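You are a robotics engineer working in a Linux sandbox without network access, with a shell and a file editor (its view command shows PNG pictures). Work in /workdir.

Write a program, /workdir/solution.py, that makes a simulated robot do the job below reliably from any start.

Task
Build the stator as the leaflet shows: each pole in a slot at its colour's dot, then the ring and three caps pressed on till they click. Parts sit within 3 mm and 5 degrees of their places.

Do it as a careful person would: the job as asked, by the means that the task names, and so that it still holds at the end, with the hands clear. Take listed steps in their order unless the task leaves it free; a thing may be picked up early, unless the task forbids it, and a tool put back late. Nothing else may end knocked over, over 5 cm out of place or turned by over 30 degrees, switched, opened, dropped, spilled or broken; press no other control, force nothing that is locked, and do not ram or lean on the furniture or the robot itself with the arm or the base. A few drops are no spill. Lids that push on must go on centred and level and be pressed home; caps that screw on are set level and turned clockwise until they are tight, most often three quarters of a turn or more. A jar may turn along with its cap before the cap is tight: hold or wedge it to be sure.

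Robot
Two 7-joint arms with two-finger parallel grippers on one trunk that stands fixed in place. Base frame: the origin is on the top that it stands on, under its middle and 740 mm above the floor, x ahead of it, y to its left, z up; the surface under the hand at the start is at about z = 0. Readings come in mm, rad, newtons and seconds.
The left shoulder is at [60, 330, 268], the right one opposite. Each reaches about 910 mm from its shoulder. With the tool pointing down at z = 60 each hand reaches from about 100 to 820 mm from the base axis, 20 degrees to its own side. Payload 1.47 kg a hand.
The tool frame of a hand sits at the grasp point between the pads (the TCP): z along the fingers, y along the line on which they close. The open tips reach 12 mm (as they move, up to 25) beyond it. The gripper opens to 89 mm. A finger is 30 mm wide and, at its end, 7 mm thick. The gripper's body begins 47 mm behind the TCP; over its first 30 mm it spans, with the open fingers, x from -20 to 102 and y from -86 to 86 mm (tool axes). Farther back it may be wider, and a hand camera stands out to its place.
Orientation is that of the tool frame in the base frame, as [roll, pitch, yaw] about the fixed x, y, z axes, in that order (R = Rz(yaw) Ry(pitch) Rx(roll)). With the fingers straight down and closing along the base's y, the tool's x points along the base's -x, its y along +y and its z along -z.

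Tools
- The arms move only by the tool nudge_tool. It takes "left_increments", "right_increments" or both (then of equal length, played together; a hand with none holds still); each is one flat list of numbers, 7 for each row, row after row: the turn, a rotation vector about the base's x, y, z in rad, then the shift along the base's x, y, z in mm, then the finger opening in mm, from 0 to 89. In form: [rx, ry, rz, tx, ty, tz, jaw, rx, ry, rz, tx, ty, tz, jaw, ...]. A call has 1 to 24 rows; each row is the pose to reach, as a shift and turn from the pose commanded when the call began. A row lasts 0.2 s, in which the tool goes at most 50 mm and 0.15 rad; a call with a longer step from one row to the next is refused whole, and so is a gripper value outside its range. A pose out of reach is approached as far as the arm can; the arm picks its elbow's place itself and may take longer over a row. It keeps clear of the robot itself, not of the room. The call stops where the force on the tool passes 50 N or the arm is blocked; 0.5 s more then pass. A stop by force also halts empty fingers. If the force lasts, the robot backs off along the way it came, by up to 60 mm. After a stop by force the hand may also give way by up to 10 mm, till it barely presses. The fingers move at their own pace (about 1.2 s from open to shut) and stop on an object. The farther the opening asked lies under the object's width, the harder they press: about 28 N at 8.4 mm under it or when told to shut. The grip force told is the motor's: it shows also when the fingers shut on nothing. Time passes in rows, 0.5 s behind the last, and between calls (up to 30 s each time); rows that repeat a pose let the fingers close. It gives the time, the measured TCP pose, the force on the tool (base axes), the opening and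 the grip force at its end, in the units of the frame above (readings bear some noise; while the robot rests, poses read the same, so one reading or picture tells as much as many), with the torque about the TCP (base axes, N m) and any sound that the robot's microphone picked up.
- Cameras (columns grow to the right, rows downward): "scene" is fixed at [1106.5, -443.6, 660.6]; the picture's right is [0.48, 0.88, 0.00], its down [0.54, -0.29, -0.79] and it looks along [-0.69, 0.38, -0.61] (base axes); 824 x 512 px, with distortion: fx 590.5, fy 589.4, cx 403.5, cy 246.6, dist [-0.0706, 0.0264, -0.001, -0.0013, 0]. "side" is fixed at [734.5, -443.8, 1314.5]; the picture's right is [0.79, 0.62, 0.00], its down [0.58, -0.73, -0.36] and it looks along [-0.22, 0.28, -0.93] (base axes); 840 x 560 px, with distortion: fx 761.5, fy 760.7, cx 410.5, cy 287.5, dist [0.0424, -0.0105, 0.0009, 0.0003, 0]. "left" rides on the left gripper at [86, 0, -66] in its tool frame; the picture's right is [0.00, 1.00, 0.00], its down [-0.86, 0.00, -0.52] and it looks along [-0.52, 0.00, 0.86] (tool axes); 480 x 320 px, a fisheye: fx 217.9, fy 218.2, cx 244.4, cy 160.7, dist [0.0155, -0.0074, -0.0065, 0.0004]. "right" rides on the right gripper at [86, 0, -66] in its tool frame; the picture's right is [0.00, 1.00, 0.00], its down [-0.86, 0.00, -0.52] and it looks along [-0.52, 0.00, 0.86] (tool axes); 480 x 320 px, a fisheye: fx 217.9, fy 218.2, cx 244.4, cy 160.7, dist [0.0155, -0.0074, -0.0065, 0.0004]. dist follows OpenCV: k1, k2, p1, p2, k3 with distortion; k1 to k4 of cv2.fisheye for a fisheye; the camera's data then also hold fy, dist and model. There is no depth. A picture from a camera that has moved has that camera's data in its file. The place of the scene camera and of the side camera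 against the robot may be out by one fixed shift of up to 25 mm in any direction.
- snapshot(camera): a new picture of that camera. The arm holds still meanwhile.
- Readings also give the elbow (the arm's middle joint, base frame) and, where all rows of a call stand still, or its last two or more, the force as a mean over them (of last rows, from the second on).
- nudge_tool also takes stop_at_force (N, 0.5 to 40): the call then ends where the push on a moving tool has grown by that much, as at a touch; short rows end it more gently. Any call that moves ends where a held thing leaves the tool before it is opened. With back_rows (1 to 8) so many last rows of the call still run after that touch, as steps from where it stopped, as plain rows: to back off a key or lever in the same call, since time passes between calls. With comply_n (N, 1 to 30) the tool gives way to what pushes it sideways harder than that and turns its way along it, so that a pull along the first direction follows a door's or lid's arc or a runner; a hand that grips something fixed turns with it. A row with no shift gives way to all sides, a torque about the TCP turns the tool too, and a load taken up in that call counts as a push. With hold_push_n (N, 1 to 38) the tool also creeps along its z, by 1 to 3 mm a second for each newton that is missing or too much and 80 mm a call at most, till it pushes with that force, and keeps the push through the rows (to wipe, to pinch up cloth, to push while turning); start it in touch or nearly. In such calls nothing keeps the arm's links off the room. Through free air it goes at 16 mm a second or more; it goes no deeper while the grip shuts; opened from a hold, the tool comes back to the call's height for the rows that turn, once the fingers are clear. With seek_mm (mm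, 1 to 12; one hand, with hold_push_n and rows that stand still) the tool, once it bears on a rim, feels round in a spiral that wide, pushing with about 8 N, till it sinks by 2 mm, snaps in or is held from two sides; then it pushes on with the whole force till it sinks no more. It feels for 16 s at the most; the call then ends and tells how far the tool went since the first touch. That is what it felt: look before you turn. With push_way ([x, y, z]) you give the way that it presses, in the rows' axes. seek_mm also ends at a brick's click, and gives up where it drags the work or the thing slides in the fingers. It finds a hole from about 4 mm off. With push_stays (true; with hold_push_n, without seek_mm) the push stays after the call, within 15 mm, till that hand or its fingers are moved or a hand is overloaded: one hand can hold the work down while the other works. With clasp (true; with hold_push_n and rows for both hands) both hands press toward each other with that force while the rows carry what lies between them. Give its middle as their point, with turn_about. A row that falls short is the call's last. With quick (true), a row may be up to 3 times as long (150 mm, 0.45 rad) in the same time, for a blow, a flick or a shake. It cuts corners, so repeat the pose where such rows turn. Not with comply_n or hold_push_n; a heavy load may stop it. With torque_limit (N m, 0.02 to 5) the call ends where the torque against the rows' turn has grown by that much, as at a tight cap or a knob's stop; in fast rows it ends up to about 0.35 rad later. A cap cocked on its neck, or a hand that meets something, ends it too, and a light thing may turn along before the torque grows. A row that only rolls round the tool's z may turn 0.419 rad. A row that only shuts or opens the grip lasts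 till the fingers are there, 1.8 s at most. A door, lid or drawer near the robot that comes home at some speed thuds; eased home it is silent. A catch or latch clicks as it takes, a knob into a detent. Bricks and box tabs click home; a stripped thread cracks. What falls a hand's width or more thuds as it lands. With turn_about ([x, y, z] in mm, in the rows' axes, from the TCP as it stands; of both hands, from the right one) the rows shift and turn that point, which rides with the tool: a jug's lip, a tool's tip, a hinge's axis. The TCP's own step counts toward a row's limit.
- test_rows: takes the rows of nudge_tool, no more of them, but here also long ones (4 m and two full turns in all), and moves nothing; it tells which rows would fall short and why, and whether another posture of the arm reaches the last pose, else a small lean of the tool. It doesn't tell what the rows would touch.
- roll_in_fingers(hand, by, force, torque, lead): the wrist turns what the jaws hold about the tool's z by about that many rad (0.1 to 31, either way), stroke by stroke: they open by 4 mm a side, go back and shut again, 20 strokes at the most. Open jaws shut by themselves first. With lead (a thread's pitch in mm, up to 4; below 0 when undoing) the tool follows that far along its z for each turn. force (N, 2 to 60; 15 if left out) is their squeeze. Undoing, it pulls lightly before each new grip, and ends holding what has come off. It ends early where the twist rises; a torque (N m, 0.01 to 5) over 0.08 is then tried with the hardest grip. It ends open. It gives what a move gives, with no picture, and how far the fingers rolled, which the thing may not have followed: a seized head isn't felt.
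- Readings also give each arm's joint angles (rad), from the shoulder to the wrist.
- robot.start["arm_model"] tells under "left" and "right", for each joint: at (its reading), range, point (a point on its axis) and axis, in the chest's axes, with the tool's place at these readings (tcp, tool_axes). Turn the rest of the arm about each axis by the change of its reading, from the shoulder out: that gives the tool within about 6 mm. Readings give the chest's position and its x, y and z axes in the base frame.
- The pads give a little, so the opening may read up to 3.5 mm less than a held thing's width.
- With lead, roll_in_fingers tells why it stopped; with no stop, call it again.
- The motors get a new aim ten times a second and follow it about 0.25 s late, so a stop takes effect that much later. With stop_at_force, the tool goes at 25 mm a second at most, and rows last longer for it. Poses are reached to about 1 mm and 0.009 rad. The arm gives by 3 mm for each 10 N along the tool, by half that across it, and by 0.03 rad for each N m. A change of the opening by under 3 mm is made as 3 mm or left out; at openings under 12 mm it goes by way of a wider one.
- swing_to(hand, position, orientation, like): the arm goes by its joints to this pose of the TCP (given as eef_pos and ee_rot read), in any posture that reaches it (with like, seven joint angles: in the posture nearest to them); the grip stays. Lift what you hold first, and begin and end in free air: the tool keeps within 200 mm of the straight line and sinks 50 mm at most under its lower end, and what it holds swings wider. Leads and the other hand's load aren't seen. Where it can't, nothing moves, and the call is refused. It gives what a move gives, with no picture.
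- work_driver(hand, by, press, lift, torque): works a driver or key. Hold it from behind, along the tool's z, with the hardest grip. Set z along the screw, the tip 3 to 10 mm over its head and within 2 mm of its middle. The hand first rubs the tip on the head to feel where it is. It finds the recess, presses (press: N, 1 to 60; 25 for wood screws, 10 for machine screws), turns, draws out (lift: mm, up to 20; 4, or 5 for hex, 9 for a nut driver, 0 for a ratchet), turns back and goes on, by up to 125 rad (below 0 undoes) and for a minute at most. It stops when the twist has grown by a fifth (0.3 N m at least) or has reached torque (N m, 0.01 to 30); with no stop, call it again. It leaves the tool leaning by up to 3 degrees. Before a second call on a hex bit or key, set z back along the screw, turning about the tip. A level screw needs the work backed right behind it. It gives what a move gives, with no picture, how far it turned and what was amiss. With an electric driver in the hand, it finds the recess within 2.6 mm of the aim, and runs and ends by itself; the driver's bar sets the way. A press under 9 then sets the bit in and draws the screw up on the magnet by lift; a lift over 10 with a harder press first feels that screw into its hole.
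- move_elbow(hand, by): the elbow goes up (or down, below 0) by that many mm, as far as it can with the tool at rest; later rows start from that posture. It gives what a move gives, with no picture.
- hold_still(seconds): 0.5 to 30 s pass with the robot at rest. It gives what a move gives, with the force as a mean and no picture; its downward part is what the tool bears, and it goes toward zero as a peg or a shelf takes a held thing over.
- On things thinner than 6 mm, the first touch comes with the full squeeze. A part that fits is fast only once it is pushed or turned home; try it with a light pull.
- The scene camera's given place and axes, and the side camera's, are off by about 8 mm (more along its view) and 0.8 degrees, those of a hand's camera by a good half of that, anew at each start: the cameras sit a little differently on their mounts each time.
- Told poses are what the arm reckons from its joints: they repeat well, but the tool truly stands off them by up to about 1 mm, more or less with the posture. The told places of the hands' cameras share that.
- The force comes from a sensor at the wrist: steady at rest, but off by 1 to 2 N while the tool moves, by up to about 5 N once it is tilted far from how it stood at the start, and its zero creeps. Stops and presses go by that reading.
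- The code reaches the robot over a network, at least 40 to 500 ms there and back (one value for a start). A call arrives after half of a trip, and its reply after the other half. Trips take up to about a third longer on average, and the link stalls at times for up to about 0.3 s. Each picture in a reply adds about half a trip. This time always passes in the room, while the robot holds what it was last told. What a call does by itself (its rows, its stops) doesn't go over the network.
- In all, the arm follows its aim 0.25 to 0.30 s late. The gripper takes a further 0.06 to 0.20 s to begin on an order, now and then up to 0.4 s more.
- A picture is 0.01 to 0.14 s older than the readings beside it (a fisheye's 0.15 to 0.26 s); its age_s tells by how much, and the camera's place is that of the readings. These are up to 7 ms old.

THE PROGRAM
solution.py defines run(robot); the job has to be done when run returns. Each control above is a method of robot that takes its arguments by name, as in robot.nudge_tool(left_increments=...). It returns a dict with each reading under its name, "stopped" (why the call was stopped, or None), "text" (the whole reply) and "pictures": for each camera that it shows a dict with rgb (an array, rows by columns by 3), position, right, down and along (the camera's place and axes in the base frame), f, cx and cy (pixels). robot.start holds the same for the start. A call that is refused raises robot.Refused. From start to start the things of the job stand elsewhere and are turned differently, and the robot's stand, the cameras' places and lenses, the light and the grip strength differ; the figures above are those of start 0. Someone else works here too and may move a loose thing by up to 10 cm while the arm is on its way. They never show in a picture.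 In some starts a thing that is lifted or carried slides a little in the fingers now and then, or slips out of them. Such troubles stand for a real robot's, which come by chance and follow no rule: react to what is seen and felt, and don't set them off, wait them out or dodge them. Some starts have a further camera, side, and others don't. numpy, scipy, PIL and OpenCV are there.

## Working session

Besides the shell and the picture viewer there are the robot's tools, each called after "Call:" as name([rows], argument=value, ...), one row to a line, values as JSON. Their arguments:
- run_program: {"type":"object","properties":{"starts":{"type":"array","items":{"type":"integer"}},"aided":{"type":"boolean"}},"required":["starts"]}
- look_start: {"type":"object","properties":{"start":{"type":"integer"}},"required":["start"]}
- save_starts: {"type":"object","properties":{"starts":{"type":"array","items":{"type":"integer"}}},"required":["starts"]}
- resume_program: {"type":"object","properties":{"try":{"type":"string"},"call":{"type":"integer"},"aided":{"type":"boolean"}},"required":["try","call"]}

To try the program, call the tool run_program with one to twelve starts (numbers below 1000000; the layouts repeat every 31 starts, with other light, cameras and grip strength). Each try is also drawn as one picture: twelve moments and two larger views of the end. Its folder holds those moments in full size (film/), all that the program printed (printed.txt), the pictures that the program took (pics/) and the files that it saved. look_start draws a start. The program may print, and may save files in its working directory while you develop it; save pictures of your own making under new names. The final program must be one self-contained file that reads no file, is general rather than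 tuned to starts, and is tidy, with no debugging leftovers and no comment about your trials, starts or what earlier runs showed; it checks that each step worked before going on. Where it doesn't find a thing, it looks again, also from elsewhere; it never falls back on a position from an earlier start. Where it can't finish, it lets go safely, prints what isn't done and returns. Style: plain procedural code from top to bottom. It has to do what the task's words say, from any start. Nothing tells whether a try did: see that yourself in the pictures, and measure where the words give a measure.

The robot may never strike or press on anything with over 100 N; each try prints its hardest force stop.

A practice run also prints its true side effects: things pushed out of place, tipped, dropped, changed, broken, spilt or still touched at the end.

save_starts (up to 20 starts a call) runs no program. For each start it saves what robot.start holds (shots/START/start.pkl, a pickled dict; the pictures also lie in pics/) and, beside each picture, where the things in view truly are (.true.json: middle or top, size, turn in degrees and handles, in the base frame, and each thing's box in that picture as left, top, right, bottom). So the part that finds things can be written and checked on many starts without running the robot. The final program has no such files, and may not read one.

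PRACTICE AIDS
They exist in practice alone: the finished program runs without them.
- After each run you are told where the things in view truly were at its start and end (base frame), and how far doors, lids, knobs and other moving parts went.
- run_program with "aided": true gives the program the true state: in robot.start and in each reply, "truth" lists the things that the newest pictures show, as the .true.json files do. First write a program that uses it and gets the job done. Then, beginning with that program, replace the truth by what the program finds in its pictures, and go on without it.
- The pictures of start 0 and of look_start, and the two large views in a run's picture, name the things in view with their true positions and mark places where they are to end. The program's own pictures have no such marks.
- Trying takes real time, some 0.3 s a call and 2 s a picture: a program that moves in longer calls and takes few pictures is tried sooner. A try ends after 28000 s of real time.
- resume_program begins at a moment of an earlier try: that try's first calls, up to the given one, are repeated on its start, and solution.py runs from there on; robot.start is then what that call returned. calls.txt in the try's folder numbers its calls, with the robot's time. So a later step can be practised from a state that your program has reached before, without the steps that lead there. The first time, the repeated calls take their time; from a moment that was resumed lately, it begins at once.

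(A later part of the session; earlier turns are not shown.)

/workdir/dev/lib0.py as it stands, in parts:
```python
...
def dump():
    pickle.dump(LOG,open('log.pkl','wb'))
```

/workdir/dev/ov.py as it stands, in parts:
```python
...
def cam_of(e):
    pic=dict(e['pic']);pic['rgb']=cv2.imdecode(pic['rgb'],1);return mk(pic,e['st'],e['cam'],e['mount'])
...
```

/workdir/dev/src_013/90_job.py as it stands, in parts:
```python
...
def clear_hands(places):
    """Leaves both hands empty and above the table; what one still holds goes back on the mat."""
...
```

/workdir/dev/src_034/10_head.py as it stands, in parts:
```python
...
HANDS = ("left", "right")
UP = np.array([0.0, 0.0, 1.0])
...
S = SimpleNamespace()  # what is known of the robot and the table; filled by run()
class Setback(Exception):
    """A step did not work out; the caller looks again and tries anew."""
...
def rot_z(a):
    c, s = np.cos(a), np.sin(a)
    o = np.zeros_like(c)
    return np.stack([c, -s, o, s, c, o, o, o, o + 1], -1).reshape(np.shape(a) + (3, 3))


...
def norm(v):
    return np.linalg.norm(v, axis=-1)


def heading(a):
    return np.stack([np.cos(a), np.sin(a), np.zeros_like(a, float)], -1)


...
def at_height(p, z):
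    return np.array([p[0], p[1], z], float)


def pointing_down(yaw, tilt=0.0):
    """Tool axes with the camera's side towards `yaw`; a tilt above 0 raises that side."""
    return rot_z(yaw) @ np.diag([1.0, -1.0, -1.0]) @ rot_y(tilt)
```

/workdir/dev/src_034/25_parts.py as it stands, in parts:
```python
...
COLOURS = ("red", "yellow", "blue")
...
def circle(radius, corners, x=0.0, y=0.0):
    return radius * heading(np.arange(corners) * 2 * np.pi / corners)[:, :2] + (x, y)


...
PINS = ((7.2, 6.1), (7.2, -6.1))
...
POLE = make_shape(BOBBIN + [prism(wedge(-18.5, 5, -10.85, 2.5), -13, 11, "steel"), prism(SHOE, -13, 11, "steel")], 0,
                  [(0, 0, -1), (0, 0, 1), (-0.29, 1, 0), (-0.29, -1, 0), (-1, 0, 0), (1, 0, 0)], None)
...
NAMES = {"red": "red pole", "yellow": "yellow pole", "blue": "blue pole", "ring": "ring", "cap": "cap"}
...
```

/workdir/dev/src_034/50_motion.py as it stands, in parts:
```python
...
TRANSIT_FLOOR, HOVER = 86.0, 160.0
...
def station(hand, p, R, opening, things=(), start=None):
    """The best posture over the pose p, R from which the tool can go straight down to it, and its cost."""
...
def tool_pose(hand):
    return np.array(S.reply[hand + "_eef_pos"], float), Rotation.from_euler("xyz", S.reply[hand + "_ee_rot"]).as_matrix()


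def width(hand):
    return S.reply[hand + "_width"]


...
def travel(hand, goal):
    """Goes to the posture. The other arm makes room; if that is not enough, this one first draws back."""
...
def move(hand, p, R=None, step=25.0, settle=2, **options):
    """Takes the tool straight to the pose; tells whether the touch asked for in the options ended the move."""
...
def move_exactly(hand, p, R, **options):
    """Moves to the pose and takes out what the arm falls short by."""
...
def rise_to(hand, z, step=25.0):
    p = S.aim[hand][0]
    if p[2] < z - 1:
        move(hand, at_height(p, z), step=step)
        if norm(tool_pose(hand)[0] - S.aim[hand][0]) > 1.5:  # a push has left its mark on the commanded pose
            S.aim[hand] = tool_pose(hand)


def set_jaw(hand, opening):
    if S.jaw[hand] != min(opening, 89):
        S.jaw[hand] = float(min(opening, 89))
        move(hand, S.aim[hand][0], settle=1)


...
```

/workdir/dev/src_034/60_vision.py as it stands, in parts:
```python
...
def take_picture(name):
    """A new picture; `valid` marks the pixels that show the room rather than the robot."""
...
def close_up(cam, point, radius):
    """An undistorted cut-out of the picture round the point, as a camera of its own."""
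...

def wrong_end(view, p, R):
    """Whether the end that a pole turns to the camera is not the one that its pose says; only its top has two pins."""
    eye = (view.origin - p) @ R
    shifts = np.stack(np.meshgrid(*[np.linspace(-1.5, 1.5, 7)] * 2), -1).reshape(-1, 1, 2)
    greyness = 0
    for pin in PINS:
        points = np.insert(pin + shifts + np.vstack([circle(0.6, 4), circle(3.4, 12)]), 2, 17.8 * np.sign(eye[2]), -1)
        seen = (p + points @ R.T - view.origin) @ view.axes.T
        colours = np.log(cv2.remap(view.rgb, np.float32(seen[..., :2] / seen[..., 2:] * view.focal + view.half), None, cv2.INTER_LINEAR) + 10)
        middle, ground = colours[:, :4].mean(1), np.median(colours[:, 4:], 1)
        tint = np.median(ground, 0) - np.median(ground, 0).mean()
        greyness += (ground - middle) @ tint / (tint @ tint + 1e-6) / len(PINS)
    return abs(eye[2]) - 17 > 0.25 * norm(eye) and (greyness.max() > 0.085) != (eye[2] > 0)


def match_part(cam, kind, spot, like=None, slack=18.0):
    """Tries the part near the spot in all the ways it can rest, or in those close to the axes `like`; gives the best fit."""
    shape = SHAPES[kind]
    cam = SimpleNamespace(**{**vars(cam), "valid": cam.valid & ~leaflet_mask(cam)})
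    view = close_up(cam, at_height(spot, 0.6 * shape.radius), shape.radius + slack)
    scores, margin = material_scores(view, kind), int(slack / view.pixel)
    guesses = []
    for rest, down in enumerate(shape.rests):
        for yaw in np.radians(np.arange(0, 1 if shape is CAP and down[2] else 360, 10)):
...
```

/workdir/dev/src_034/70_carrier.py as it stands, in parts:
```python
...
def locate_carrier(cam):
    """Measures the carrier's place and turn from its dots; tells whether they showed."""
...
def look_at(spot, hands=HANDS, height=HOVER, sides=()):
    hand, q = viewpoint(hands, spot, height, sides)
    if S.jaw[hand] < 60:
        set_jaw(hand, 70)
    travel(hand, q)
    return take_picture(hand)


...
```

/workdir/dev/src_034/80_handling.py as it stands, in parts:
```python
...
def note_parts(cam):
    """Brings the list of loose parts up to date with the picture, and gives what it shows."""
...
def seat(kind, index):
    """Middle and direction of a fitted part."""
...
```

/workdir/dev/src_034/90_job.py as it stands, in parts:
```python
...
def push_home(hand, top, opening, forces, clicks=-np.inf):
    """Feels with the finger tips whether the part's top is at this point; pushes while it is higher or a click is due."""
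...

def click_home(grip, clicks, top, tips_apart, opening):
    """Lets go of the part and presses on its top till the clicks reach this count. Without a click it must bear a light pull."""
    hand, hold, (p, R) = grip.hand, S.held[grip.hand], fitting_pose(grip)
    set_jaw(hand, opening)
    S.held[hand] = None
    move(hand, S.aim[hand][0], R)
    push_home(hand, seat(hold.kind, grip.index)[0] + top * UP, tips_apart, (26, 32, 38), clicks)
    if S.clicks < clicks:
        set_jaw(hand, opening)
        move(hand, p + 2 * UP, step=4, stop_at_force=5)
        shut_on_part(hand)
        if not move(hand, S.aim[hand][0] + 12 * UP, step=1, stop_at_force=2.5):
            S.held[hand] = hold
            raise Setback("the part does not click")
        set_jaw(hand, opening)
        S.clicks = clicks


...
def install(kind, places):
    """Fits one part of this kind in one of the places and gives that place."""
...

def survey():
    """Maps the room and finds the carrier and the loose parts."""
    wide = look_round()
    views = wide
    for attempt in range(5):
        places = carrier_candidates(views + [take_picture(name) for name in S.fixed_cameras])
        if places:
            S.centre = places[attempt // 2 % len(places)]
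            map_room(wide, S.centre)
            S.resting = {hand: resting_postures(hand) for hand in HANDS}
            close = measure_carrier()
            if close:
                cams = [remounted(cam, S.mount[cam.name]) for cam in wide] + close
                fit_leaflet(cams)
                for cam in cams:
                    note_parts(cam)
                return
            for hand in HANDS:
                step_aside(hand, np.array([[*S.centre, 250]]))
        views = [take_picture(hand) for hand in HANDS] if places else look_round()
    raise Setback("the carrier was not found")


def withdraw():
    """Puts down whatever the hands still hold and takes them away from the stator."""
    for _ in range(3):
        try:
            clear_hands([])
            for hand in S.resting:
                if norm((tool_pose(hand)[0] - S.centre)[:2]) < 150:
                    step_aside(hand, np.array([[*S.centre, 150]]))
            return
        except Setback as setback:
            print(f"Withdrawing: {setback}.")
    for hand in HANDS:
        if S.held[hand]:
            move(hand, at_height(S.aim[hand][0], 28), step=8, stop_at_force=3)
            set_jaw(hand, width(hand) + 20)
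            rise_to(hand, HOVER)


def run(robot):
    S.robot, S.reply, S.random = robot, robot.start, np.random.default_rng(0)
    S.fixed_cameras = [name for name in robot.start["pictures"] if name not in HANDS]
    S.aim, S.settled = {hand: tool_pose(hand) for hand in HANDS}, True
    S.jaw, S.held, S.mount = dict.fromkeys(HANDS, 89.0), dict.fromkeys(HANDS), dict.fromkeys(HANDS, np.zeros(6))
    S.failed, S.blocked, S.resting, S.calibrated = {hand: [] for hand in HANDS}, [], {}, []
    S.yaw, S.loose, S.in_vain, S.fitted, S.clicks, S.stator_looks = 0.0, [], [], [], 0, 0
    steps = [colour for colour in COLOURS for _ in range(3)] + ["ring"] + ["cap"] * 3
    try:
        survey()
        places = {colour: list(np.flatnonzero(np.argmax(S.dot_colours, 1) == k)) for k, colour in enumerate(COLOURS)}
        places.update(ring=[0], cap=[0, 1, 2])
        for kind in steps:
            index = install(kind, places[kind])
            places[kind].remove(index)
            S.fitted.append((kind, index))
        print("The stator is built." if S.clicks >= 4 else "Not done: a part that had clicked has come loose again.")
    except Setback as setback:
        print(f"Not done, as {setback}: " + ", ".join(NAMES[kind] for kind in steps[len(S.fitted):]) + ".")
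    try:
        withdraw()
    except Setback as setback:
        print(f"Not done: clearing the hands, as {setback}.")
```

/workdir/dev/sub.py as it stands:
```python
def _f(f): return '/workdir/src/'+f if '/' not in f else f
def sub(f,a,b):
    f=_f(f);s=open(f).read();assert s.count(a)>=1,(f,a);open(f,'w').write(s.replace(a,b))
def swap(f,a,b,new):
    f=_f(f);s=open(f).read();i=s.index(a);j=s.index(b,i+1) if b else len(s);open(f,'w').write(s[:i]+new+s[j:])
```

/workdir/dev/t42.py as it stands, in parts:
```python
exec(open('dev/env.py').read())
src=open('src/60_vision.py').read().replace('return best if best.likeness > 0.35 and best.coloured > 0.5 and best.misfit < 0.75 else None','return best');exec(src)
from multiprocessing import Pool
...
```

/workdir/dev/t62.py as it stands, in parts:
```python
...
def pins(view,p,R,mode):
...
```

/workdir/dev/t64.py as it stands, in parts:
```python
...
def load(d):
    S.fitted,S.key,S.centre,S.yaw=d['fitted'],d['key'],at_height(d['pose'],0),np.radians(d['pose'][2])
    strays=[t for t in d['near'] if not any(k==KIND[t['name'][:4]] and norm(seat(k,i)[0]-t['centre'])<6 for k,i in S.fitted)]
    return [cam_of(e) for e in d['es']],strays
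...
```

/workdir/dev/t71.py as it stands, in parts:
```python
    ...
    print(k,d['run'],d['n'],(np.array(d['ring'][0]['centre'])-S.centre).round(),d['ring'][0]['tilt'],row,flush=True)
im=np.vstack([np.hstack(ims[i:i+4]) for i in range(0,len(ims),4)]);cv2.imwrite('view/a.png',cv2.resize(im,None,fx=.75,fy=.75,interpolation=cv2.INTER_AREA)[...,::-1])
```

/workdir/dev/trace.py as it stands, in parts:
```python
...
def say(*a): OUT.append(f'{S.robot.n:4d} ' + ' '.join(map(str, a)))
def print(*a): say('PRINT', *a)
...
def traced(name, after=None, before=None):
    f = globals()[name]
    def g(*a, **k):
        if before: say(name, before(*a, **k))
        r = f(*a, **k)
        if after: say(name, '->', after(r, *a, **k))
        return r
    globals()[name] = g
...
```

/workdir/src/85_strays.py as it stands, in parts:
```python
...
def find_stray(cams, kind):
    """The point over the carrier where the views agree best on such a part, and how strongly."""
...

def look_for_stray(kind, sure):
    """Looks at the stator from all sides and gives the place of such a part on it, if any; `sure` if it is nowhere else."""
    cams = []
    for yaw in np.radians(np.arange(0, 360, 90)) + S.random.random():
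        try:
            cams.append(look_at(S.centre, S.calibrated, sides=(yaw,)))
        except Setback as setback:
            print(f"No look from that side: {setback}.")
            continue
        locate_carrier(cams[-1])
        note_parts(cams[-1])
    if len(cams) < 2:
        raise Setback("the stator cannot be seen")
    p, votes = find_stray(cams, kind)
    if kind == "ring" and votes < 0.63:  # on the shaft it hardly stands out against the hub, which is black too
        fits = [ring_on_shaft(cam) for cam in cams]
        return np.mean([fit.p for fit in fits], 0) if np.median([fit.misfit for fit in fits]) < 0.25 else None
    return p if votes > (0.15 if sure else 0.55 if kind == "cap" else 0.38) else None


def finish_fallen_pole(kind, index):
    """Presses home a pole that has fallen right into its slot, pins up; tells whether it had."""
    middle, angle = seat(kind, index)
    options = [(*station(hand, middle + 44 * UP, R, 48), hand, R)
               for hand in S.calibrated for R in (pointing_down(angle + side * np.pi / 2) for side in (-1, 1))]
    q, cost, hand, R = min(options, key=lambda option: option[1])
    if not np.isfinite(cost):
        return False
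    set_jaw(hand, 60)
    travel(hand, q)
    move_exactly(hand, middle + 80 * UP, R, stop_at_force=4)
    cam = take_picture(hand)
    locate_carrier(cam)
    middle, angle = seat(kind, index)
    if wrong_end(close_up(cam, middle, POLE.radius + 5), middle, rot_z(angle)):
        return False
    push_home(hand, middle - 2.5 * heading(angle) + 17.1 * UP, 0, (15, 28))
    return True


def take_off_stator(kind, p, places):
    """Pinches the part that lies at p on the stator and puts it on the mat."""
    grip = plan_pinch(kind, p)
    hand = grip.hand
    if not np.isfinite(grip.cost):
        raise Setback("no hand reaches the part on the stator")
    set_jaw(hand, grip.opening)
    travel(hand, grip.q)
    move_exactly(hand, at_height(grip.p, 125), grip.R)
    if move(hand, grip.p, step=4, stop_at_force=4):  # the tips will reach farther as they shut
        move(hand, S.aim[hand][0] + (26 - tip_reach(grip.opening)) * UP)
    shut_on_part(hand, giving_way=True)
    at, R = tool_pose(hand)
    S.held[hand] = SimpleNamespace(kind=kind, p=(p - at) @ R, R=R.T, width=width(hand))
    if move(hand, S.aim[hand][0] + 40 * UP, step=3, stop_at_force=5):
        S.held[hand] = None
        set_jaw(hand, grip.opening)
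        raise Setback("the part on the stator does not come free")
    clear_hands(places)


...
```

View /workdir/runs/034_start1003/film.png

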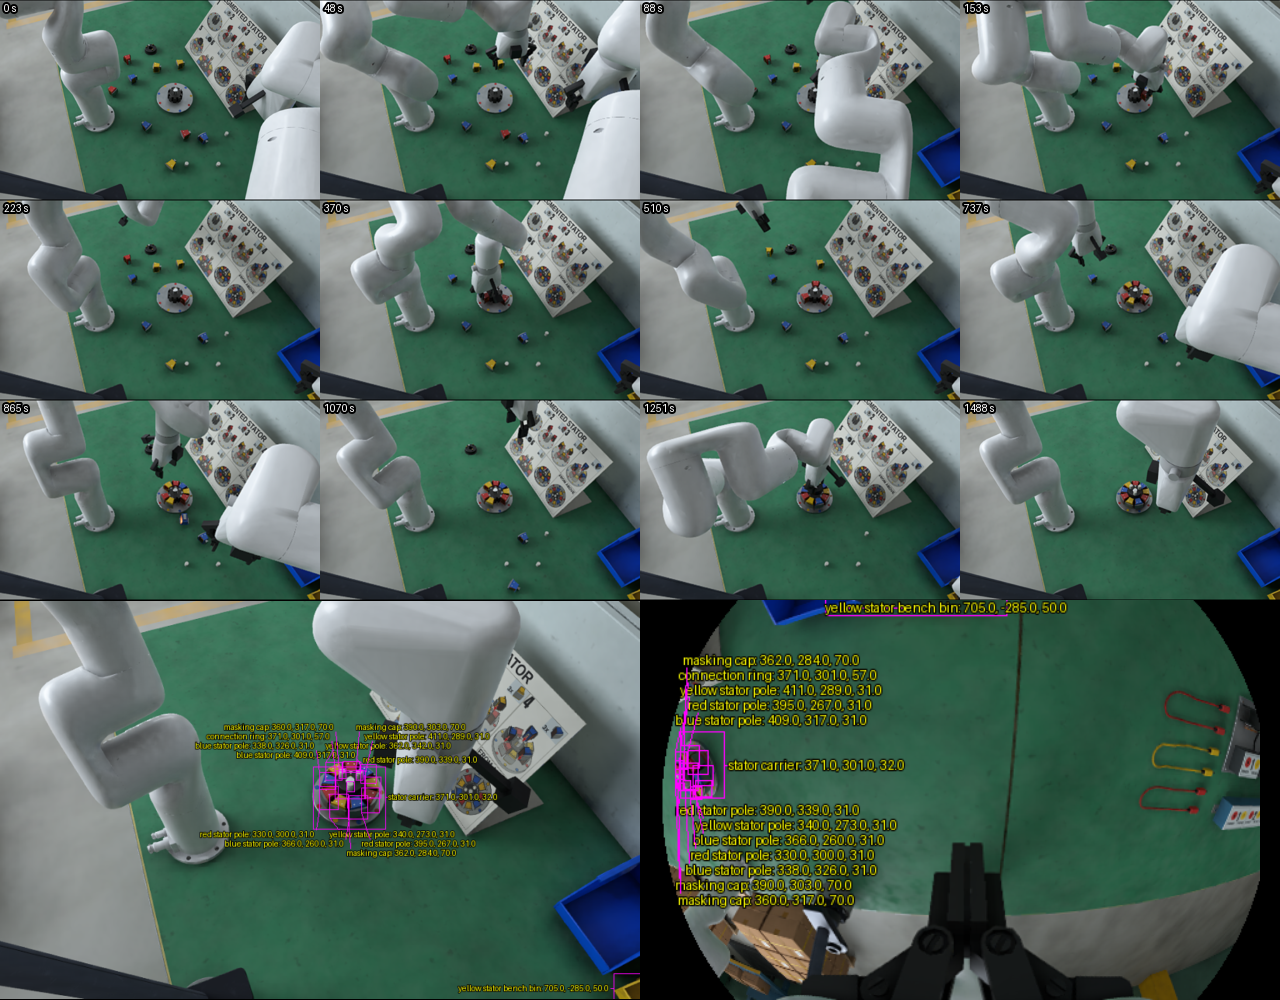

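```bash
cd /workdir; cat > dev/t73.py <<'E'
import pickle,glob,numpy as np,os,collections
H=collections.Counter();data=[]
for run in sorted(glob.glob('runs/01[89]*')+glob.glob('runs/02[1-7]*')+glob.glob('runs/03[1-3]*')):
    if not os.path.exists(run+'/log.pkl'): continue
    L=pickle.load(open(run+'/log.pkl','rb'));last={};ev=[]
    for e in L:
        T=e['truth'] or [];c=[t for t in T if 'carrier' in t['name']]
        if not c: continue
        c=c[0];errs={}
        for t in T:
            d=np.array(t['centre'])-c['centre']
            if 'pole' in t['name'] and t['centre'][2]==31 and t['tilt']==0 and abs(np.hypot(*d[:2])-42)<3:
                k=round((t['yaw']-c['yaw']-30)/40);err=t['yaw']-c['yaw']-30-40*k;k%=9;errs[k]=err
                if abs(err)>=3 and abs(err-last.get(k,0))>=2: ev.append((e['n'],k,last.get(k),err))
                last[k]=err
        if errs and e['cam'] in('left','right') and max(map(abs,errs.values()))>=3 and np.hypot(*(np.array(e['st'][e['cam']+'_eef_pos'][:2])-c['centre'][:2]))<70 and sum(d['run']==run for d in data)<8 and len(errs)>=8: data.append(dict(run=run,e=e,errs=errs,c=c))
    for v in last.values(): H[abs(v)]+=1
    if ev: print(run,ev[:6],'end',[v for v in last.values() if abs(v)>=3])
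print(sorted(H.items()));pickle.dump(data,open('dev/yaws.pkl','wb'));print(len(data))
E
timeout 550 python dev/t73.py
```

```text
runs/018_start3 [(435, 4, 0.0, -5.0)] end [-5.0]
runs/021_start17 [(553, 7, None, 3.0)] end [3.0]
runs/027_start11 [(1037, 6, -1.0, -3.0)] end [-3.0, -3.0]
runs/032_start9 [(367, 6, None, -3.0)] end []
runs/033_start9 [(446, 1, 0.0, -6.0)] end [-6.0]
[(0.0, 161), (1.0, 147), (2.0, 26), (3.0, 4), (5.0, 1), (6.0, 1)]
28
```

```bash
cd /workdir; grep -v "locate_c\|match_part\|REFUSED" runs/018_start3/trace.txt | awk '$1>385 && $1<440' | cut -c1-180; cat > /tmp/e.py <<'E'
exec(open('dev/sub.py').read())
swap('src/60_vision.py', 'def wrong_end', 'def match_part', '''def find_pins(view, p, R, reach):
    """How far off their places the pins show on the end that a pole turns to the camera; None if it has none."""
    across = np.arange(-reach, reach + 0.1, 0.25)
    shifts = np.stack(np.meshgrid(across[abs(across) <= 1.5], across), -1).reshape(-1, 1, 2)
    greyness, z = 0, 17.8 * np.sign((view.origin - p) @ R[:, 2])
    for pin in PINS:
        points = np.insert(pin + shifts + np.vstack([circle(0.6, 4), circle(3.4, 12)]), 2, z, -1)
        seen = (p + points @ R.T - view.origin) @ view.axes.T
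        colours = np.log(cv2.remap(view.rgb, np.float32(seen[..., :2] / seen[..., 2:] * view.focal + view.half), None, cv2.INTER_LINEAR) + 10)
        middle, ground = colours[:, :4].mean(1), np.median(colours[:, 4:], 1)
        tint = np.median(ground, 0) - np.median(ground, 0).mean()
        greyness += (ground - middle) @ tint / (tint @ tint + 1e-6) / len(PINS)
    if greyness.max() > 0.085:
        return np.average(shifts[:, 0], 0, np.maximum(greyness - 0.7 * greyness.max(), 0))
    return None


def wrong_end(view, p, R):
    """Whether the end that a pole turns to the camera is not the one that its pose says; only its top has two pins."""
    eye = (view.origin - p) @ R
    return abs(eye[2]) - 17 > 0.25 * norm(eye) and (find_pins(view, p, R, 1.5) is None) == (eye[2] > 0)


''')
E
python /tmp/e.py
cat > dev/t74.py <<'E'
exec(open('dev/env.py').read())
S.held=dict.fromkeys(HANDS);S.jaw=dict.fromkeys(HANDS,89.);S.in_vain=[];S.calibrated=list(HANDS)
def truth_err(e):
    T=e['truth'];c=[t for t in T if 'carrier' in t['name']][0];out={}
    for i in range(9):
        p,a=seat('red',i)
        for t in T:
            if 'pole' in t['name'] and norm(p-t['centre'])<4: out[i]=(t['yaw']-c['yaw']-30+20)%40-20
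    return out
D=pickle.load(open('dev/rings.pkl','rb'))
for k in [0,3,8,11,15,16,18,19,23,24,27]:
    d=D[k];S.fitted,S.key,S.centre,S.yaw,S.dot_colours=d['fitted'],d['key'],at_height(d['pose'],0),np.radians(d['pose'][2]),d['dots']
    M=[]
    for e in d['es']:
        cam=cam_of(e);locate_carrier(cam);row=[]
        for i in range(9):
            p,a=seat('red',i);s=find_pins(close_up(cam,p,POLE.radius+5),p,rot_z(a),3.5);row.append(np.nan if s is None else s[1])
        M.append(row)
    te=truth_err(d['es'][0]);print(d['run'],d['n']);print(np.array(M).round(1));print('  deg',(np.degrees(np.nanmedian(M,0)/23)).round(1),'\n true',[te.get(i) for i in range(9)])
E
timeout 500 python dev/t74.py 2>&1 | grep -v Warn
```

```text
 390 pick_up left cost 8.6 index 7 tilt 0>0 [ 0.  -1.1 37.5]
 407 pick_up -> held [ 0.4 -1.1 37.6] w23.5 clock 729.0
 423    . nudge {'hold_push_n': 8, 'seek_mm': 2} [384.  166.6  78.1] [-6.2, -2.9, 5.8] 24.0 768.5  ['the left : [0.0, 0.0, -2.8]']
 430    top 74.1
 431 install -> ==== blue 7 clock 782.9
 435 pick_up left cost 2.1 index 4 tilt 0>0 [ 0.   1.1 37.5]
  te=truth_err(d['es'][0]);print(d['run'],d['n']);print(np.array(M).round(1));print('  deg',(np.degrees(np.nanmedian(M,0)/23)).round(1),'\n true',[te.get(i) for i in range(9)])
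runs/021_start3 853
[[ 0.2  0.4 -0.4 -0.2 -1.  -0.9  0.3 -0.1  0.1]
 [-0.6 -0.6 -0.6 -0.9 -1.  -0.2  1.5  0.5 -0.4]
 [-0.5 -0.7 -0.9 -0.  -0.1  0.1  0.6 -0.  -0.3]
 [ 0.1  0.  -0.  -1.6 -0.3 -0.3  1.1 -0.5 -0.4]]
  deg [-0.5 -0.7 -1.3 -1.3 -1.5 -0.6  2.1 -0.2 -0.8] 
 true [-1.0, -1.0, -2.0, -1.0, -1.0, 0.0, 1.0, -1.0, -1.0]
runs/021_start3 1963
[[-0.1  0.2 -0.4  0.1 -1.  -0.6  0.5  0.3  0.4]
 [-0.5 -1.3 -1.4 -1.  -0.6  0.3  0.6  0.6 -0. ]
 [-0.9 -1.  -0.8  0.   0.3 -0.5  1.   0.1 -0.1]
 [-0.4  0.2 -0.2 -0.6 -0.3 -0.7  1.2 -0.4 -0.3]]
  deg [-1.1 -1.1 -1.5 -0.7 -1.1 -1.5  1.9  0.5 -0.1] 
 true [-1.0, 0.0, -1.0, 0.0, 0.0, 0.0, 2.0, 0.0, 0.0]
runs/027_start10 730
[[ 1.5  1.3  0.3  nan -1.  -0.6 -1.   0.5  0.4]
 [ 1.1 -2.9 -0.4 -1.  -1.7 -0.1  0.5  1.9  0.9]
 [ 0.1 -0.9 -0.7 -0.8  0.2  0.4 -0.4  3.2  1.4]
 [ 0.6  0.3  0.7  0.2  0.1  1.2  0.1  0.8 -0.4]]
  deg [ 2.1 -0.7 -0.1 -2.  -1.1  0.3 -0.4  3.4  1.6] 
 true [1.0, 0.0, 0.0, -1.0, -1.0, 0.0, 1.0, 2.0, 1.0]
runs/027_start11 1065
[[ nan  0.9 -0.9  1.4 -0.9  0.  -0.7  0.2  0.5]
 [ nan -0.2  0.8 -0.1  0.2 -0.   0.1  1.4  1.4]
 [ nan -0.9 -1.3  2.7 -2.2  0.9  0.3  1.1  0.6]
 [ nan  0.2 -0.6 -1.4 -3.   0.  -1.1 -0.1 -0.4]]
  deg [ nan -0.  -1.8  1.7 -3.8  0.1 -0.7  1.6  1.3] 
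 true [0.0, 0.0, -3.0, -3.0, 0.0, 1.0, 0.0, 1.0, 1.0]
runs/031_start12 811
[[ 0.8  1.4  0.2  0.2  0.3  3.2 -0.3  0.5  1.2]
 [-0.2  0.7 -1.1 -0.3  0.8  2.2  0.6 -0.8  0.7]
 [-1.1  0.6  0.   0.8  0.2 -2.9  0.   0.3 -0.8]
 [-0.1  1.4  0.9  0.6  0.9  3.2 -0.1 -0.4 -0.4]]
  deg [-0.4  2.6  0.3  1.   1.3  6.7 -0.1 -0.1  0.4] 
 true [0.0, 2.0, 0.0, 0.0, 2.0, None, 1.0, 0.0, 0.0]
runs/031_start12 924
[[ 0.9  1.2  0.2  0.4 -0.5 -1.4  0.1  0.4  0.6]
 [-0.6  0.2 -1.2 -0.3 -0.7 -0.4  0.7 -0.6  0.7]
 [-0.8 -0.  -0.   1.  -1.1 -0.3  1.  -0.2 -0.4]
 [-0.6  1.2  0.8  0.9 -0.4 -1.2 -0.2 -0.3 -0.4]]
  deg [-1.5  1.7  0.2  1.7 -1.5 -2.   0.9 -0.7  0.2] 
 true [-1.0, 2.0, 0.0, 0.0, -1.0, -2.0, 1.0, 0.0, 0.0]
runs/031_start12 10640
[[ 1.3  1.6 -0.  -0.3 -0.5 -1.9 -0.7 -0.   0.8]
 [-0.   1.2 -1.  -0.2  0.4 -0.4 -0.3 -0.2  0. ]
 [-0.3  1.2  0.4  0.5 -0.9 -1.  -1.4 -1.  -0.2]
 [ 0.5  1.8  0.9  0.4  0.1 -2.  -1.3 -1.1 -0.4]]
  deg [ 0.6  3.5  0.4  0.3 -0.5 -3.6 -2.5 -1.5 -0.2] 
 true [1.0, 2.0, 0.0, 0.0, 0.0, -2.0, 0.0, 0.0, 0.0]
runs/031_start12 11067
[[ 1.4  1.7  0.1 -0.4 -0.8 -1.9 -0.8 -0.1  0.9]
 [ 0.1  1.3 -0.6 -0.2  0.4 -0.9 -0.1 -0.2  0.1]
 [-0.3  1.   0.   0.3 -1.2 -0.6 -1.2 -1.  -0.6]
 [ 0.8  1.7  0.7 -0.3 -0.6 -2.  -1.3 -1.  -0.2]]
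  deg [ 1.1  3.7  0.2 -0.6 -1.7 -3.5 -2.4 -1.4 -0.1] 
 true [1.0, 2.0, 0.0, 0.0, 0.0, -3.0, 0.0, -1.0, 0.0]
runs/031_start5 930
[[ 0.8  0.9  0.2 -0.4  nan -0.3 -1.1 -0.2  0.6]
 [ 0.7  0.1  0.2 -1.  -3.4  0.2 -0.7  0.3  1. ]
 [-0.4 -0.7  0.1 -0.6  3.1  0.7 -1.  -0.1 -0.1]
 [ 0.   0.2  0.7 -0.3  nan  0.2 -0.7 -0.8 -0.4]]
  deg [ 0.9  0.4  0.6 -1.3 -0.4  0.6 -2.1 -0.4  0.7] 
 true [0.0, 0.0, 0.0, -2.0, None, 1.0, -1.0, 0.0, 0.0]
runs/031_start5 1096
[[ 0.1  0.3  0.4 -1.1 -0.3  0.1 -1.2 -0.5 -0.2]
 [ 0.5  0.1 -0.1 -0.8 -1.3 -0.3 -0.6  0.4  1.1]
 [-0.3 -0.8 -0.6 -0.8 -0.3  1.  -0.1  0.5  0.5]
 [-0.9 -0.5  0.3 -0.4  0.2  0.1 -1.2 -0.4 -0. ]]
  deg [-0.2 -0.6  0.3 -2.  -0.8  0.3 -2.2  0.   0.6] 
 true [0.0, 0.0, 0.0, -2.0, 0.0, 1.0, -1.0, 0.0, 0.0]
runs/031_start5 4348
[[ 0.3  0.4  0.1  nan -1.  -0.1 -0.8 -0.2  0.4]
 [ 0.2 -0.7 -0.7 -1.7 -0.9  0.4 -0.2  0.7  0.8]
 [-0.9 -1.6 -1.  -0.9  0.1  0.8 -0.   0.2 -0.2]
 [ 0.6 -0.4  0.1 -0.4  0.1  0.2 -0.9 -0.3 -0. ]]
  deg [ 0.6 -1.4 -0.8 -2.1 -1.   0.7 -1.2 -0.   0.5] 
 true [0.0, 0.0, -1.0, -2.0, 0.0, 2.0, 0.0, 0.0, 1.0]
```

```bash
cd /workdir; cat > /tmp/e.py <<'E'
exec(open('dev/sub.py').read())
swap('src/85_strays.py', 'def look_for_stray', '    p, votes = find_stray(cams, kind)', '''def look_at_stator():
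    """Pictures of the stator from all sides."""
    cams = []
    for yaw in np.radians(np.arange(0, 360, 90)) + S.random.random():
        try:
            cams.append(look_at(S.centre, S.calibrated, sides=(yaw,)))
        except Setback as setback:
            print(f"No look from that side: {setback}.")
            continue
        locate_carrier(cams[-1])
        note_parts(cams[-1])
    if len(cams) < 2:
        raise Setback("the stator cannot be seen")
    return cams


def look_for_stray(kind, sure):
    """The place of such a part on the stator, if any; `sure` if it is nowhere else."""
    cams = look_at_stator()
''')
swap('src/85_strays.py', 'def finish_fallen_pole', 'def take_off_stator', '''def go_over_slot(kind, index):
    """Brings a hand over the slot, ready to close along it; gives the hand, its axes and its picture from there."""
    middle, angle = seat(kind, index)
    options = [(*station(hand, middle + 38 * UP, R, 48), hand, R)
               for hand in S.calibrated for R in (pointing_down(angle + side * np.pi / 2) for side in (-1, 1))]
    q, cost, hand, R = min(options, key=lambda option: option[1])
    if not np.isfinite(cost):
        raise Setback("no hand reaches the slot")
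    set_jaw(hand, 60)
    travel(hand, q)
    move_exactly(hand, middle + 80 * UP, R, stop_at_force=4)
    cam = take_picture(hand)
    locate_carrier(cam)
    return hand, rot_z(seat(kind, index)[1] - angle) @ R, cam


def finish_fallen_pole(kind, index):
    """Presses home a pole that has fallen right into its slot, pins up; tells whether it had."""
    hand, _, cam = go_over_slot(kind, index)
    middle, angle = seat(kind, index)
    if wrong_end(close_up(cam, middle, POLE.radius + 5), middle, rot_z(angle)):
        return False
    push_home(hand, middle - 2.5 * heading(angle) + 17.1 * UP, 0, (15, 28))
    return True


''')
sub('src/90_job.py', 'def click_home', '''def straighten_pole(kind, index):
    """Turns a fitted pole square to its slot by gripping its flanges."""
    hand, R, _ = go_over_slot(kind, index)
    middle, angle = seat(kind, index)
    set_jaw(hand, 32)
    move_exactly(hand, middle + 1.15 * heading(angle) + 50 * UP, R, stop_at_force=6)
    if not move(hand, S.aim[hand][0] - 12 * UP, step=2, stop_at_force=3):
        set_jaw(hand, 16)
        set_jaw(hand, 29)
    rise_to(hand, HOVER)


def poles_sit_well():
    """Checks the poles by their pins, as later work can turn them in their slots; sets those straight that need it."""
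    shifts = {place: [] for place in S.fitted}
    cams = look_at_stator()
    for cam in cams:
        locate_carrier(cam)
        for place in S.fitted:
            middle, angle = seat(*place)
            shift = find_pins(close_up(cam, middle, POLE.radius + 5), middle, rot_z(angle), 3.5)
            shifts[place] += [] if shift is None else [shift[1]]
    amiss = [place for place, seen in shifts.items() if len(seen) < len(cams) / 2]
    turned = [place for place, seen in shifts.items() if place not in amiss and abs(np.median(seen)) > 1.15]
    for place in amiss:
        S.fitted.remove(place)
        S.stator_looks = 3
    for place in turned:
        straighten_pole(*place)
    return not amiss + turned


def click_home''')
sub('src/90_job.py', 'def withdraw', '''def open_places(kind):
    return [index for index in S.places[kind] if (kind, index) not in S.fitted]


def fit_all(kinds):
    for kind in kinds:
        while open_places(kind):
            S.fitted.append((kind, install(kind, open_places(kind))))


def build():
    """Follows the leaflet: the poles colour by colour, the ring, the caps."""
    S.places = {colour: np.flatnonzero(np.argmax(S.dot_colours, 1) == k) for k, colour in enumerate(COLOURS)}
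    S.places.update(ring=[0], cap=[0, 1, 2])
    for _ in range(4):
        fit_all(COLOURS)
        try:
            clear_hands([])
            if poles_sit_well():
                break
        except Setback as setback:
            print(f"Checking the poles: {setback}.")
    else:
        print("A pole may not sit quite straight.")
    fit_all(COLOURS + ("ring", "cap"))


def withdraw''')
swap('src/90_job.py', '    steps = [colour for colour in COLOURS for _', '    try:\n        withdraw()', '''    try:
        survey()
        build()
        print("The stator is built." if S.clicks >= 4 else "Not done: a part that had clicked has come loose again.")
    except Setback as setback:
        missing = {kind: (1 if kind == "ring" else 3) - sum(other == kind for other, _ in S.fitted) for kind in NAMES}
        print(f"Not done, as {setback}: " + ", ".join(f"{count} x {NAMES[kind]}" for kind, count in missing.items() if count) + ".")
''')
E
python /tmp/e.py
cat > dev/exp17.py <<'E'

TIME_LIMIT = 1600
def pole_errs():
    T = S.truth; c = [t for t in T if 'carrier' in t['name']][0]; out = {}
    for i in range(9):
        for t in T:
            if 'pole' in t['name'] and norm(seat('red', i)[0] - t['centre']) < 5: out[i] = (t['yaw'] - c['yaw'] - 30 + 20) % 40 - 20
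    return out
_psw = poles_sit_well
DONE = []
def poles_sit_well():
    if not DONE:
        DONE.append(1)
        for (kind, index), a in zip(S.fitted[1::3], (0.11, -0.11, 0.09)):
            hand, R, _ = go_over_slot(kind, index)
            middle, angle = seat(kind, index)
            set_jaw(hand, 32)
            move_exactly(hand, middle + 1.15 * heading(angle) + 50 * UP, R, stop_at_force=6)
            move(hand, S.aim[hand][0] - 12 * UP, step=2, stop_at_force=3)
            set_jaw(hand, 16)
            move(hand, S.aim[hand][0] + 17 * a * heading(angle + np.pi / 2), rot_z(a) @ R, settle=4)
            set_jaw(hand, 29); rise_to(hand, HOVER); take_picture(hand)
            say('INJECT', index, a, pole_errs())
    r = _psw(); say('CHECK', r, pole_errs()); return r
traced('straighten_pole', lambda r, k, i: f'{i} {[take_picture(h) for h in HANDS] and pole_errs()}')
traced('set_jaw', lambda r, h, o: f'{o} {width(h)} {tool_pose(h)[0]} {S.reply[h + "_contact_force"]}' if DONE and o == 16 else '')
E
dev/build.sh dev/trace.py dev/exp17.py
```

```text
2043 lines
```

Call:
run_program(starts=[4,20,26], aided=true)

```text
start 4: the program ran to its end; ended at 1198 s after 651 calls; force stops 0; side effects: none; picture: runs/035_start4/film.png
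truly, at the start (base frame, mm): stator carrier middle [383.0, -168.0, 32.0], turned -43.0 degrees; red stator pole middle [207.0, -200.0, 19.0], turned -72.0 degrees; yellow stator pole middle [476.0, -419.0, 19.0], turned -117.0 degrees; blue stator pole middle [149.0, -138.0, 19.0], turned 126.0 degrees; red stator pole middle [545.0, -222.0, 19.0], turned -106.0 degrees; yellow stator pole middle [347.0, 26.0, 19.0], turned 20.0 degrees; blue stator pole middle [433.0, -310.0, 19.0], turned 2.0 degrees; red stator pole middle [108.0, -30.0, 19.0], turned 127.0 degrees; yellow stator pole middle [258.0, -52.0, 19.0], turned -98.0 degrees; blue stator pole middle [497.0, -267.0, 19.0], turned -127.0 degrees; connection ring middle [207.0, 45.0, 14.0], turned -151.0 degrees; masking cap middle [565.0, -370.0, 9.0], turned -65.0 degrees; masking cap middle [679.0, -331.0, 9.0], turned 79.0 degrees; masking cap middle [579.0, -466.0, 9.0], turned -122.0 degrees; stator leaflet middle [585.0, 55.0, 133.0], turned -43.0 degrees
truly, at the end (base frame, mm): stator carrier middle [382.0, -169.0, 32.0], turned -43.0 degrees; red stator pole middle [353.0, -199.0, 31.0], turned -134.0 degrees; yellow stator pole middle [379.0, -211.0, 31.0], turned -94.0 degrees; blue stator pole middle [340.0, -174.0, 31.0], turned -173.0 degrees; red stator pole middle [423.0, -179.0, 31.0], turned -13.0 degrees; yellow stator pole middle [420.0, -150.0, 31.0], turned 27.0 degrees; blue stator pole middle [398.0, -131.0, 31.0], turned 67.0 degrees; red stator pole middle [370.0, -128.0, 31.0], turned 107.0 degrees; yellow stator pole middle [347.0, -146.0, 31.0], turned 148.0 degrees; blue stator pole middle [407.0, -202.0, 31.0], turned -53.0 degrees; connection ring middle [382.0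, -169.0, 57.0], turned -45.0 degrees; masking cap middle [395.0, -156.0, 70.0], turned 34.0 degrees; masking cap middle [364.0, -164.0, 70.0], turned 156.0 degrees; masking cap middle [387.0, -188.0, 70.0], turned -153.0 degrees; stator leaflet middle [585.0, 55.0, 133.0], turned -43.0 degrees
calls 651 pics 119 cpu 121 2 prints;  648 PRINT The stator is built.

start 20: the program ran to its end; ended at 1367 s after 796 calls; force stops 0; side effects: none; picture: runs/035_start20/film.png
truly, at the start (base frame, mm): stator carrier middle [245.0, 255.0, 32.0], turned -94.0 degrees; red stator pole middle [212.0, 434.0, 19.0], turned 137.0 degrees; yellow stator pole middle [382.0, 141.0, 19.0], turned -149.0 degrees; blue stator pole middle [291.0, 468.0, 19.0], turned -177.0 degrees; red stator pole middle [304.0, 62.0, 19.0], turned 138.0 degrees; yellow stator pole middle [411.0, 351.0, 19.0], turned 157.0 degrees; blue stator pole middle [101.0, 224.0, 19.0], turned -39.0 degrees; red stator pole middle [168.0, 496.0, 19.0], turned -94.0 degrees; yellow stator pole middle [389.0, 276.0, 19.0], turned -28.0 degrees; blue stator pole middle [430.0, 46.0, 19.0], turned -120.0 degrees; connection ring middle [367.0, 449.0, 14.0], turned -89.0 degrees; masking cap middle [313.0, 119.0, 9.0], turned -72.0 degrees; masking cap middle [352.0, -44.0, 9.0], turned -78.0 degrees; masking cap middle [357.0, 69.0, 9.0], turned -61.0 degrees; blue stator bench bin middle [655.0, -170.0, 50.0], turned -88.0 degrees; stator leaflet middle [588.0, 321.0, 133.0], turned -97.0 degrees
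truly, at the end (base frame, mm): stator carrier middle [244.0, 254.0, 32.0], turned -94.0 degrees; red stator pole middle [268.0, 289.0, 31.0], turned 56.0 degrees; yellow stator pole middle [283.0, 237.0, 31.0], turned -24.0 degrees; blue stator pole middle [214.0, 283.0, 31.0], turned 137.0 degrees; red stator pole middle [263.0, 217.0, 31.0], turned -64.0 degrees; yellow stator pole middle [240.0, 296.0, 31.0], turned 97.0 degrees; blue stator pole middle [234.0, 213.0, 31.0], turned -103.0 degrees; red stator pole middle [202.0, 256.0, 31.0], turned 176.0 degrees; yellow stator pole middle [211.0, 229.0, 31.0], turned -144.0 degrees; blue stator pole middle [284.0, 266.0, 31.0], turned 16.0 degrees; connection ring middle [244.0, 254.0, 57.0], turned -94.0 degrees; masking cap middle [234.0, 238.0, 70.0], turned -102.0 degrees; masking cap middle [236.0, 271.0, 70.0], turned -7.0 degrees; masking cap middle [263.0, 252.0, 70.0], turned -106.0 degrees; stator leaflet middle [588.0, 321.0, 133.0], turned -97.0 degrees
calls 796 pics 121 cpu 131 1 prints;  793 PRINT The stator is built.

start 26: the program ran to its end; ended at 1184 s after 694 calls; force stops 0; side effects: none; picture: runs/035_start26/film.png
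truly, at the start (base frame, mm): stator carrier middle [266.0, 94.0, 32.0], turned 85.0 degrees; red stator pole middle [175.0, 247.0, 19.0], turned 161.0 degrees; yellow stator pole middle [115.0, -112.0, 19.0], turned 163.0 degrees; blue stator pole middle [190.0, 346.0, 19.0], turned 111.0 degrees; red stator pole middle [136.0, 61.0, 19.0], turned 147.0 degrees; yellow stator pole middle [391.0, 140.0, 19.0], turned -152.0 degrees; blue stator pole middle [173.0, -25.0, 19.0], turned -80.0 degrees; red stator pole middle [326.0, 429.0, 19.0], turned -43.0 degrees; yellow stator pole middle [142.0, 166.0, 19.0], turned -165.0 degrees; blue stator pole middle [232.0, -102.0, 19.0], turned -162.0 degrees; connection ring middle [331.0, 266.0, 14.0], turned -107.0 degrees; masking cap middle [197.0, -172.0, 9.0], turned 98.0 degrees; masking cap middle [220.0, -293.0, 9.0], turned -29.0 degrees; masking cap middle [378.0, -30.0, 9.0], turned -120.0 degrees; stator leaflet middle [563.0, 132.0, 133.0], turned -83.0 degrees; blue stator bench bin middle [605.0, -320.0, 50.0], turned -88.0 degrees
truly, at the end (base frame, mm): stator carrier middle [266.0, 93.0, 32.0], turned 85.0 degrees; red stator pole middle [308.0, 90.0, 31.0], turned -5.0 degrees; yellow stator pole middle [228.0, 110.0, 31.0], turned 156.0 degrees; blue stator pole middle [226.0, 83.0, 31.0], turned -165.0 degrees; red stator pole middle [247.0, 132.0, 31.0], turned 116.0 degrees; yellow stator pole middle [270.0, 52.0, 31.0], turned -84.0 degrees; blue stator pole middle [296.0, 64.0, 31.0], turned -45.0 degrees; red stator pole middle [242.0, 59.0, 31.0], turned -124.0 degrees; yellow stator pole middle [301.0, 117.0, 31.0], turned 32.0 degrees; blue stator pole middle [276.0, 133.0, 31.0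], turned 76.0 degrees; connection ring middle [266.0, 93.0, 57.0], turned 84.0 degrees; masking cap middle [273.0, 76.0, 70.0], turned -104.0 degrees; masking cap middle [277.0, 109.0, 70.0], turned 156.0 degrees; masking cap middle [247.0, 95.0, 70.0], turned -125.0 degrees; yellow stator bench bin middle [605.0, -485.0, 50.0], turned -93.0 degrees; blue stator bench bin middle [605.0, -320.0, 50.0], turned -88.0 degrees
calls 693 pics 108 cpu 130 1 prints;  683 PRINT The stator is built.
```

```bash
cd /workdir; for r in runs/035*; do echo $r; grep "INJECT\|CHECK\|straighten\|set_jaw -> 16\|PRINT\|Trace\|Error" $r/trace.txt | cut -c1-170; done
```

```text
runs/035_start20
 534 set_jaw -> 16 24.3 [269.1 289.5  68.6] [-1.1, -3.2, 1.5]
 538 INJECT 1 0.11 {0: 0.0, 1: 5.0, 2: 0.0, 3: 1.0, 4: 1.0, 5: 0.0, 6: 0.0, 7: 0.0, 8: 0.0}
 547 set_jaw -> 16 24.3 [211.7 229.1  70.2] [2.1, 0.7, 2.2]
 551 INJECT 5 -0.11 {0: 0.0, 1: 5.0, 2: 0.0, 3: 1.0, 4: 0.0, 5: -4.0, 6: 0.0, 7: 0.0, 8: 0.0}
 560 set_jaw -> 16 24.3 [286.4 265.6  69.5] [-2.4, -1.5, 1.6]
 564 INJECT 0 0.09 {0: 5.0, 1: 4.0, 2: 0.0, 3: 1.0, 4: 0.0, 5: -4.0, 6: 0.0, 7: 0.0, 8: 0.0}
 593 set_jaw -> 16 24.3 [269.8 288.8  69.2] [-1.7, -2.7, 1.6]
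 597 straighten_pole -> 1 {0: 0.0, 1: 0.0, 2: 1.0, 3: 1.0, 4: 0.0, 5: -4.0, 6: 0.0, 7: 0.0, 8: 0.0}
 606 set_jaw -> 16 24.3 [211.8 228.9  70. ] [2.3, 0.1, 1.8]
 610 straighten_pole -> 5 {0: 0.0, 1: 0.0, 2: 1.0, 3: 1.0, 4: 0.0, 5: 0.0, 6: 1.0, 7: 0.0, 8: 0.0}
 620 set_jaw -> 16 24.3 [286.2 265.6  69.5] [-2.3, -1.0, 1.6]
 624 straighten_pole -> 0 {0: 0.0, 1: 0.0, 2: 1.0, 3: 1.0, 4: 0.0, 5: 0.0, 6: 1.0, 7: 0.0, 8: 0.0}
 624 CHECK False {0: 0.0, 1: 0.0, 2: 1.0, 3: 1.0, 4: 0.0, 5: 0.0, 6: 1.0, 7: 0.0, 8: 0.0}
 643 CHECK True {0: 0.0, 1: 0.0, 2: 1.0, 3: 1.0, 4: 0.0, 5: 0.0, 6: 1.0, 7: 0.0, 8: 0.0}
 793 PRINT The stator is built.
runs/035_start26
 480 set_jaw -> 16 24.5 [307.8  90.3  69.7] [-2.7, -1.5, 2.5]
 484 INJECT 0 0.11 {0: 4.0, 1: 0.0, 2: 0.0, 3: -2.0, 4: 0.0, 5: -1.0, 6: 0.0, 7: 0.0, 8: -1.0}
 492 set_jaw -> 16 24.5 [299.8 117.8  68.9] [-2.2, -2.1, 1.8]
 496 INJECT 1 -0.11 {0: 0.0, 1: -4.0, 2: 1.0, 3: -1.0, 4: 1.0, 5: 0.0, 6: 1.0, 7: 1.0, 8: 0.0}
 506 set_jaw -> 16 15.5 [277.5 136.5  74.9] [-0.2, -0.2, 4.1]
 510 INJECT 2 0.09 {0: 0.0, 1: -3.0, 2: 1.0, 3: 1.0, 4: 1.0, 5: 0.0, 6: 1.0, 7: 1.0, 8: 0.0}
 528 CHECK True {0: 0.0, 1: -3.0, 2: 1.0, 3: 1.0, 4: 1.0, 5: 0.0, 6: 1.0, 7: 1.0, 8: 0.0}
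 683 PRINT The stator is built.
runs/035_start4
 268 PRINT yellow pole: the part is not as it was seen; trying again.
 412 set_jaw -> 16 15.7 [ 351.8 -198.7   75. ] [0.3, 0.2, 2.6]
 416 INJECT 6 0.11 {0: 0.0, 1: 1.0, 2: 0.0, 3: 0.0, 4: 2.0, 5: 1.0, 6: -1.0, 7: 0.0, 8: 1.0}
 426 set_jaw -> 16 24.3 [ 420.  -147.8   68.8] [-1.7, -2.6, 1.0]
 430 INJECT 1 -0.11 {0: 0.0, 1: -5.0, 2: 0.0, 3: 0.0, 4: 2.0, 5: 1.0, 6: -1.0, 7: 0.0, 8: 1.0}
 439 set_jaw -> 16 24.3 [ 398.6 -127.8   70. ] [-0.5, -2.8, 1.4]
 443 INJECT 2 0.09 {0: 0.0, 1: -3.0, 2: 4.0, 3: 0.0, 4: 2.0, 5: 0.0, 6: -1.0, 7: -1.0, 8: 1.0}
 472 set_jaw -> 16 24.3 [ 420.1 -147.7   69.5] [-3.6, -1.2, 3.7]
 476 straighten_pole -> 1 {0: 0.0, 1: 0.0, 2: 1.0, 3: 0.0, 4: 2.0, 5: 0.0, 6: -1.0, 7: -1.0, 8: 1.0}
 485 set_jaw -> 16 24.3 [ 399.  -127.8   69.7] [-1.1, -3.2, 1.6]
 489 straighten_pole -> 2 {0: 0.0, 1: 0.0, 2: 0.0, 3: 0.0, 4: 1.0, 5: 0.0, 6: -1.0, 7: -1.0, 8: 1.0}
 489 CHECK False {0: 0.0, 1: 0.0, 2: 0.0, 3: 0.0, 4: 1.0, 5: 0.0, 6: -1.0, 7: -1.0, 8: 1.0}
 507 CHECK True {0: 0.0, 1: 0.0, 2: 0.0, 3: 0.0, 4: 1.0, 5: 0.0, 6: -1.0, 7: -1.0, 8: 1.0}
 648 PRINT The stator is built.
```

```bash
cd /workdir; cat > /tmp/e.py <<'E'
exec(open('dev/sub.py').read())
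sub('src/90_job.py', '''    set_jaw(hand, 32)
    move_exactly(hand, middle + 1.15 * heading(angle)''', '''    set_jaw(hand, 34)
    move_exactly(hand, middle + 0.6 * heading(angle)''')
E
python /tmp/e.py; dev/build.sh; cp -r src dev/src_036; cat > dev/ends.py <<'E'
exec(open('dev/env.py').read())
# last hand picture over the stator of each unaided run
import os
ims=[]
for run in sorted(glob.glob('runs/'+sys.argv[1]+'_*')):
    js=sorted(glob.glob(run+'/pics/*_left.json')+glob.glob(run+'/pics/*_right.json'),key=lambda f:int(os.path.basename(f).split('_')[0]))
    im=cv2.imread(js[-1][:-4]+'png');im=cv2.resize(im[20:230,130:360],None,fx=1.7,fy=1.7,interpolation=cv2.INTER_CUBIC)
    im=np.uint8(255*(im/255)**.7);cv2.putText(im,run[-4:],(4,20),0,.7,(255,255,255),2);ims.append(im)
while len(ims)%4: ims.append(0*ims[0])
cv2.imwrite('view/a.png',np.vstack([np.hstack(ims[i:i+4]) for i in range(0,len(ims),4)]))
E
python dev/ends.py 034
```

```text
1948 lines
```

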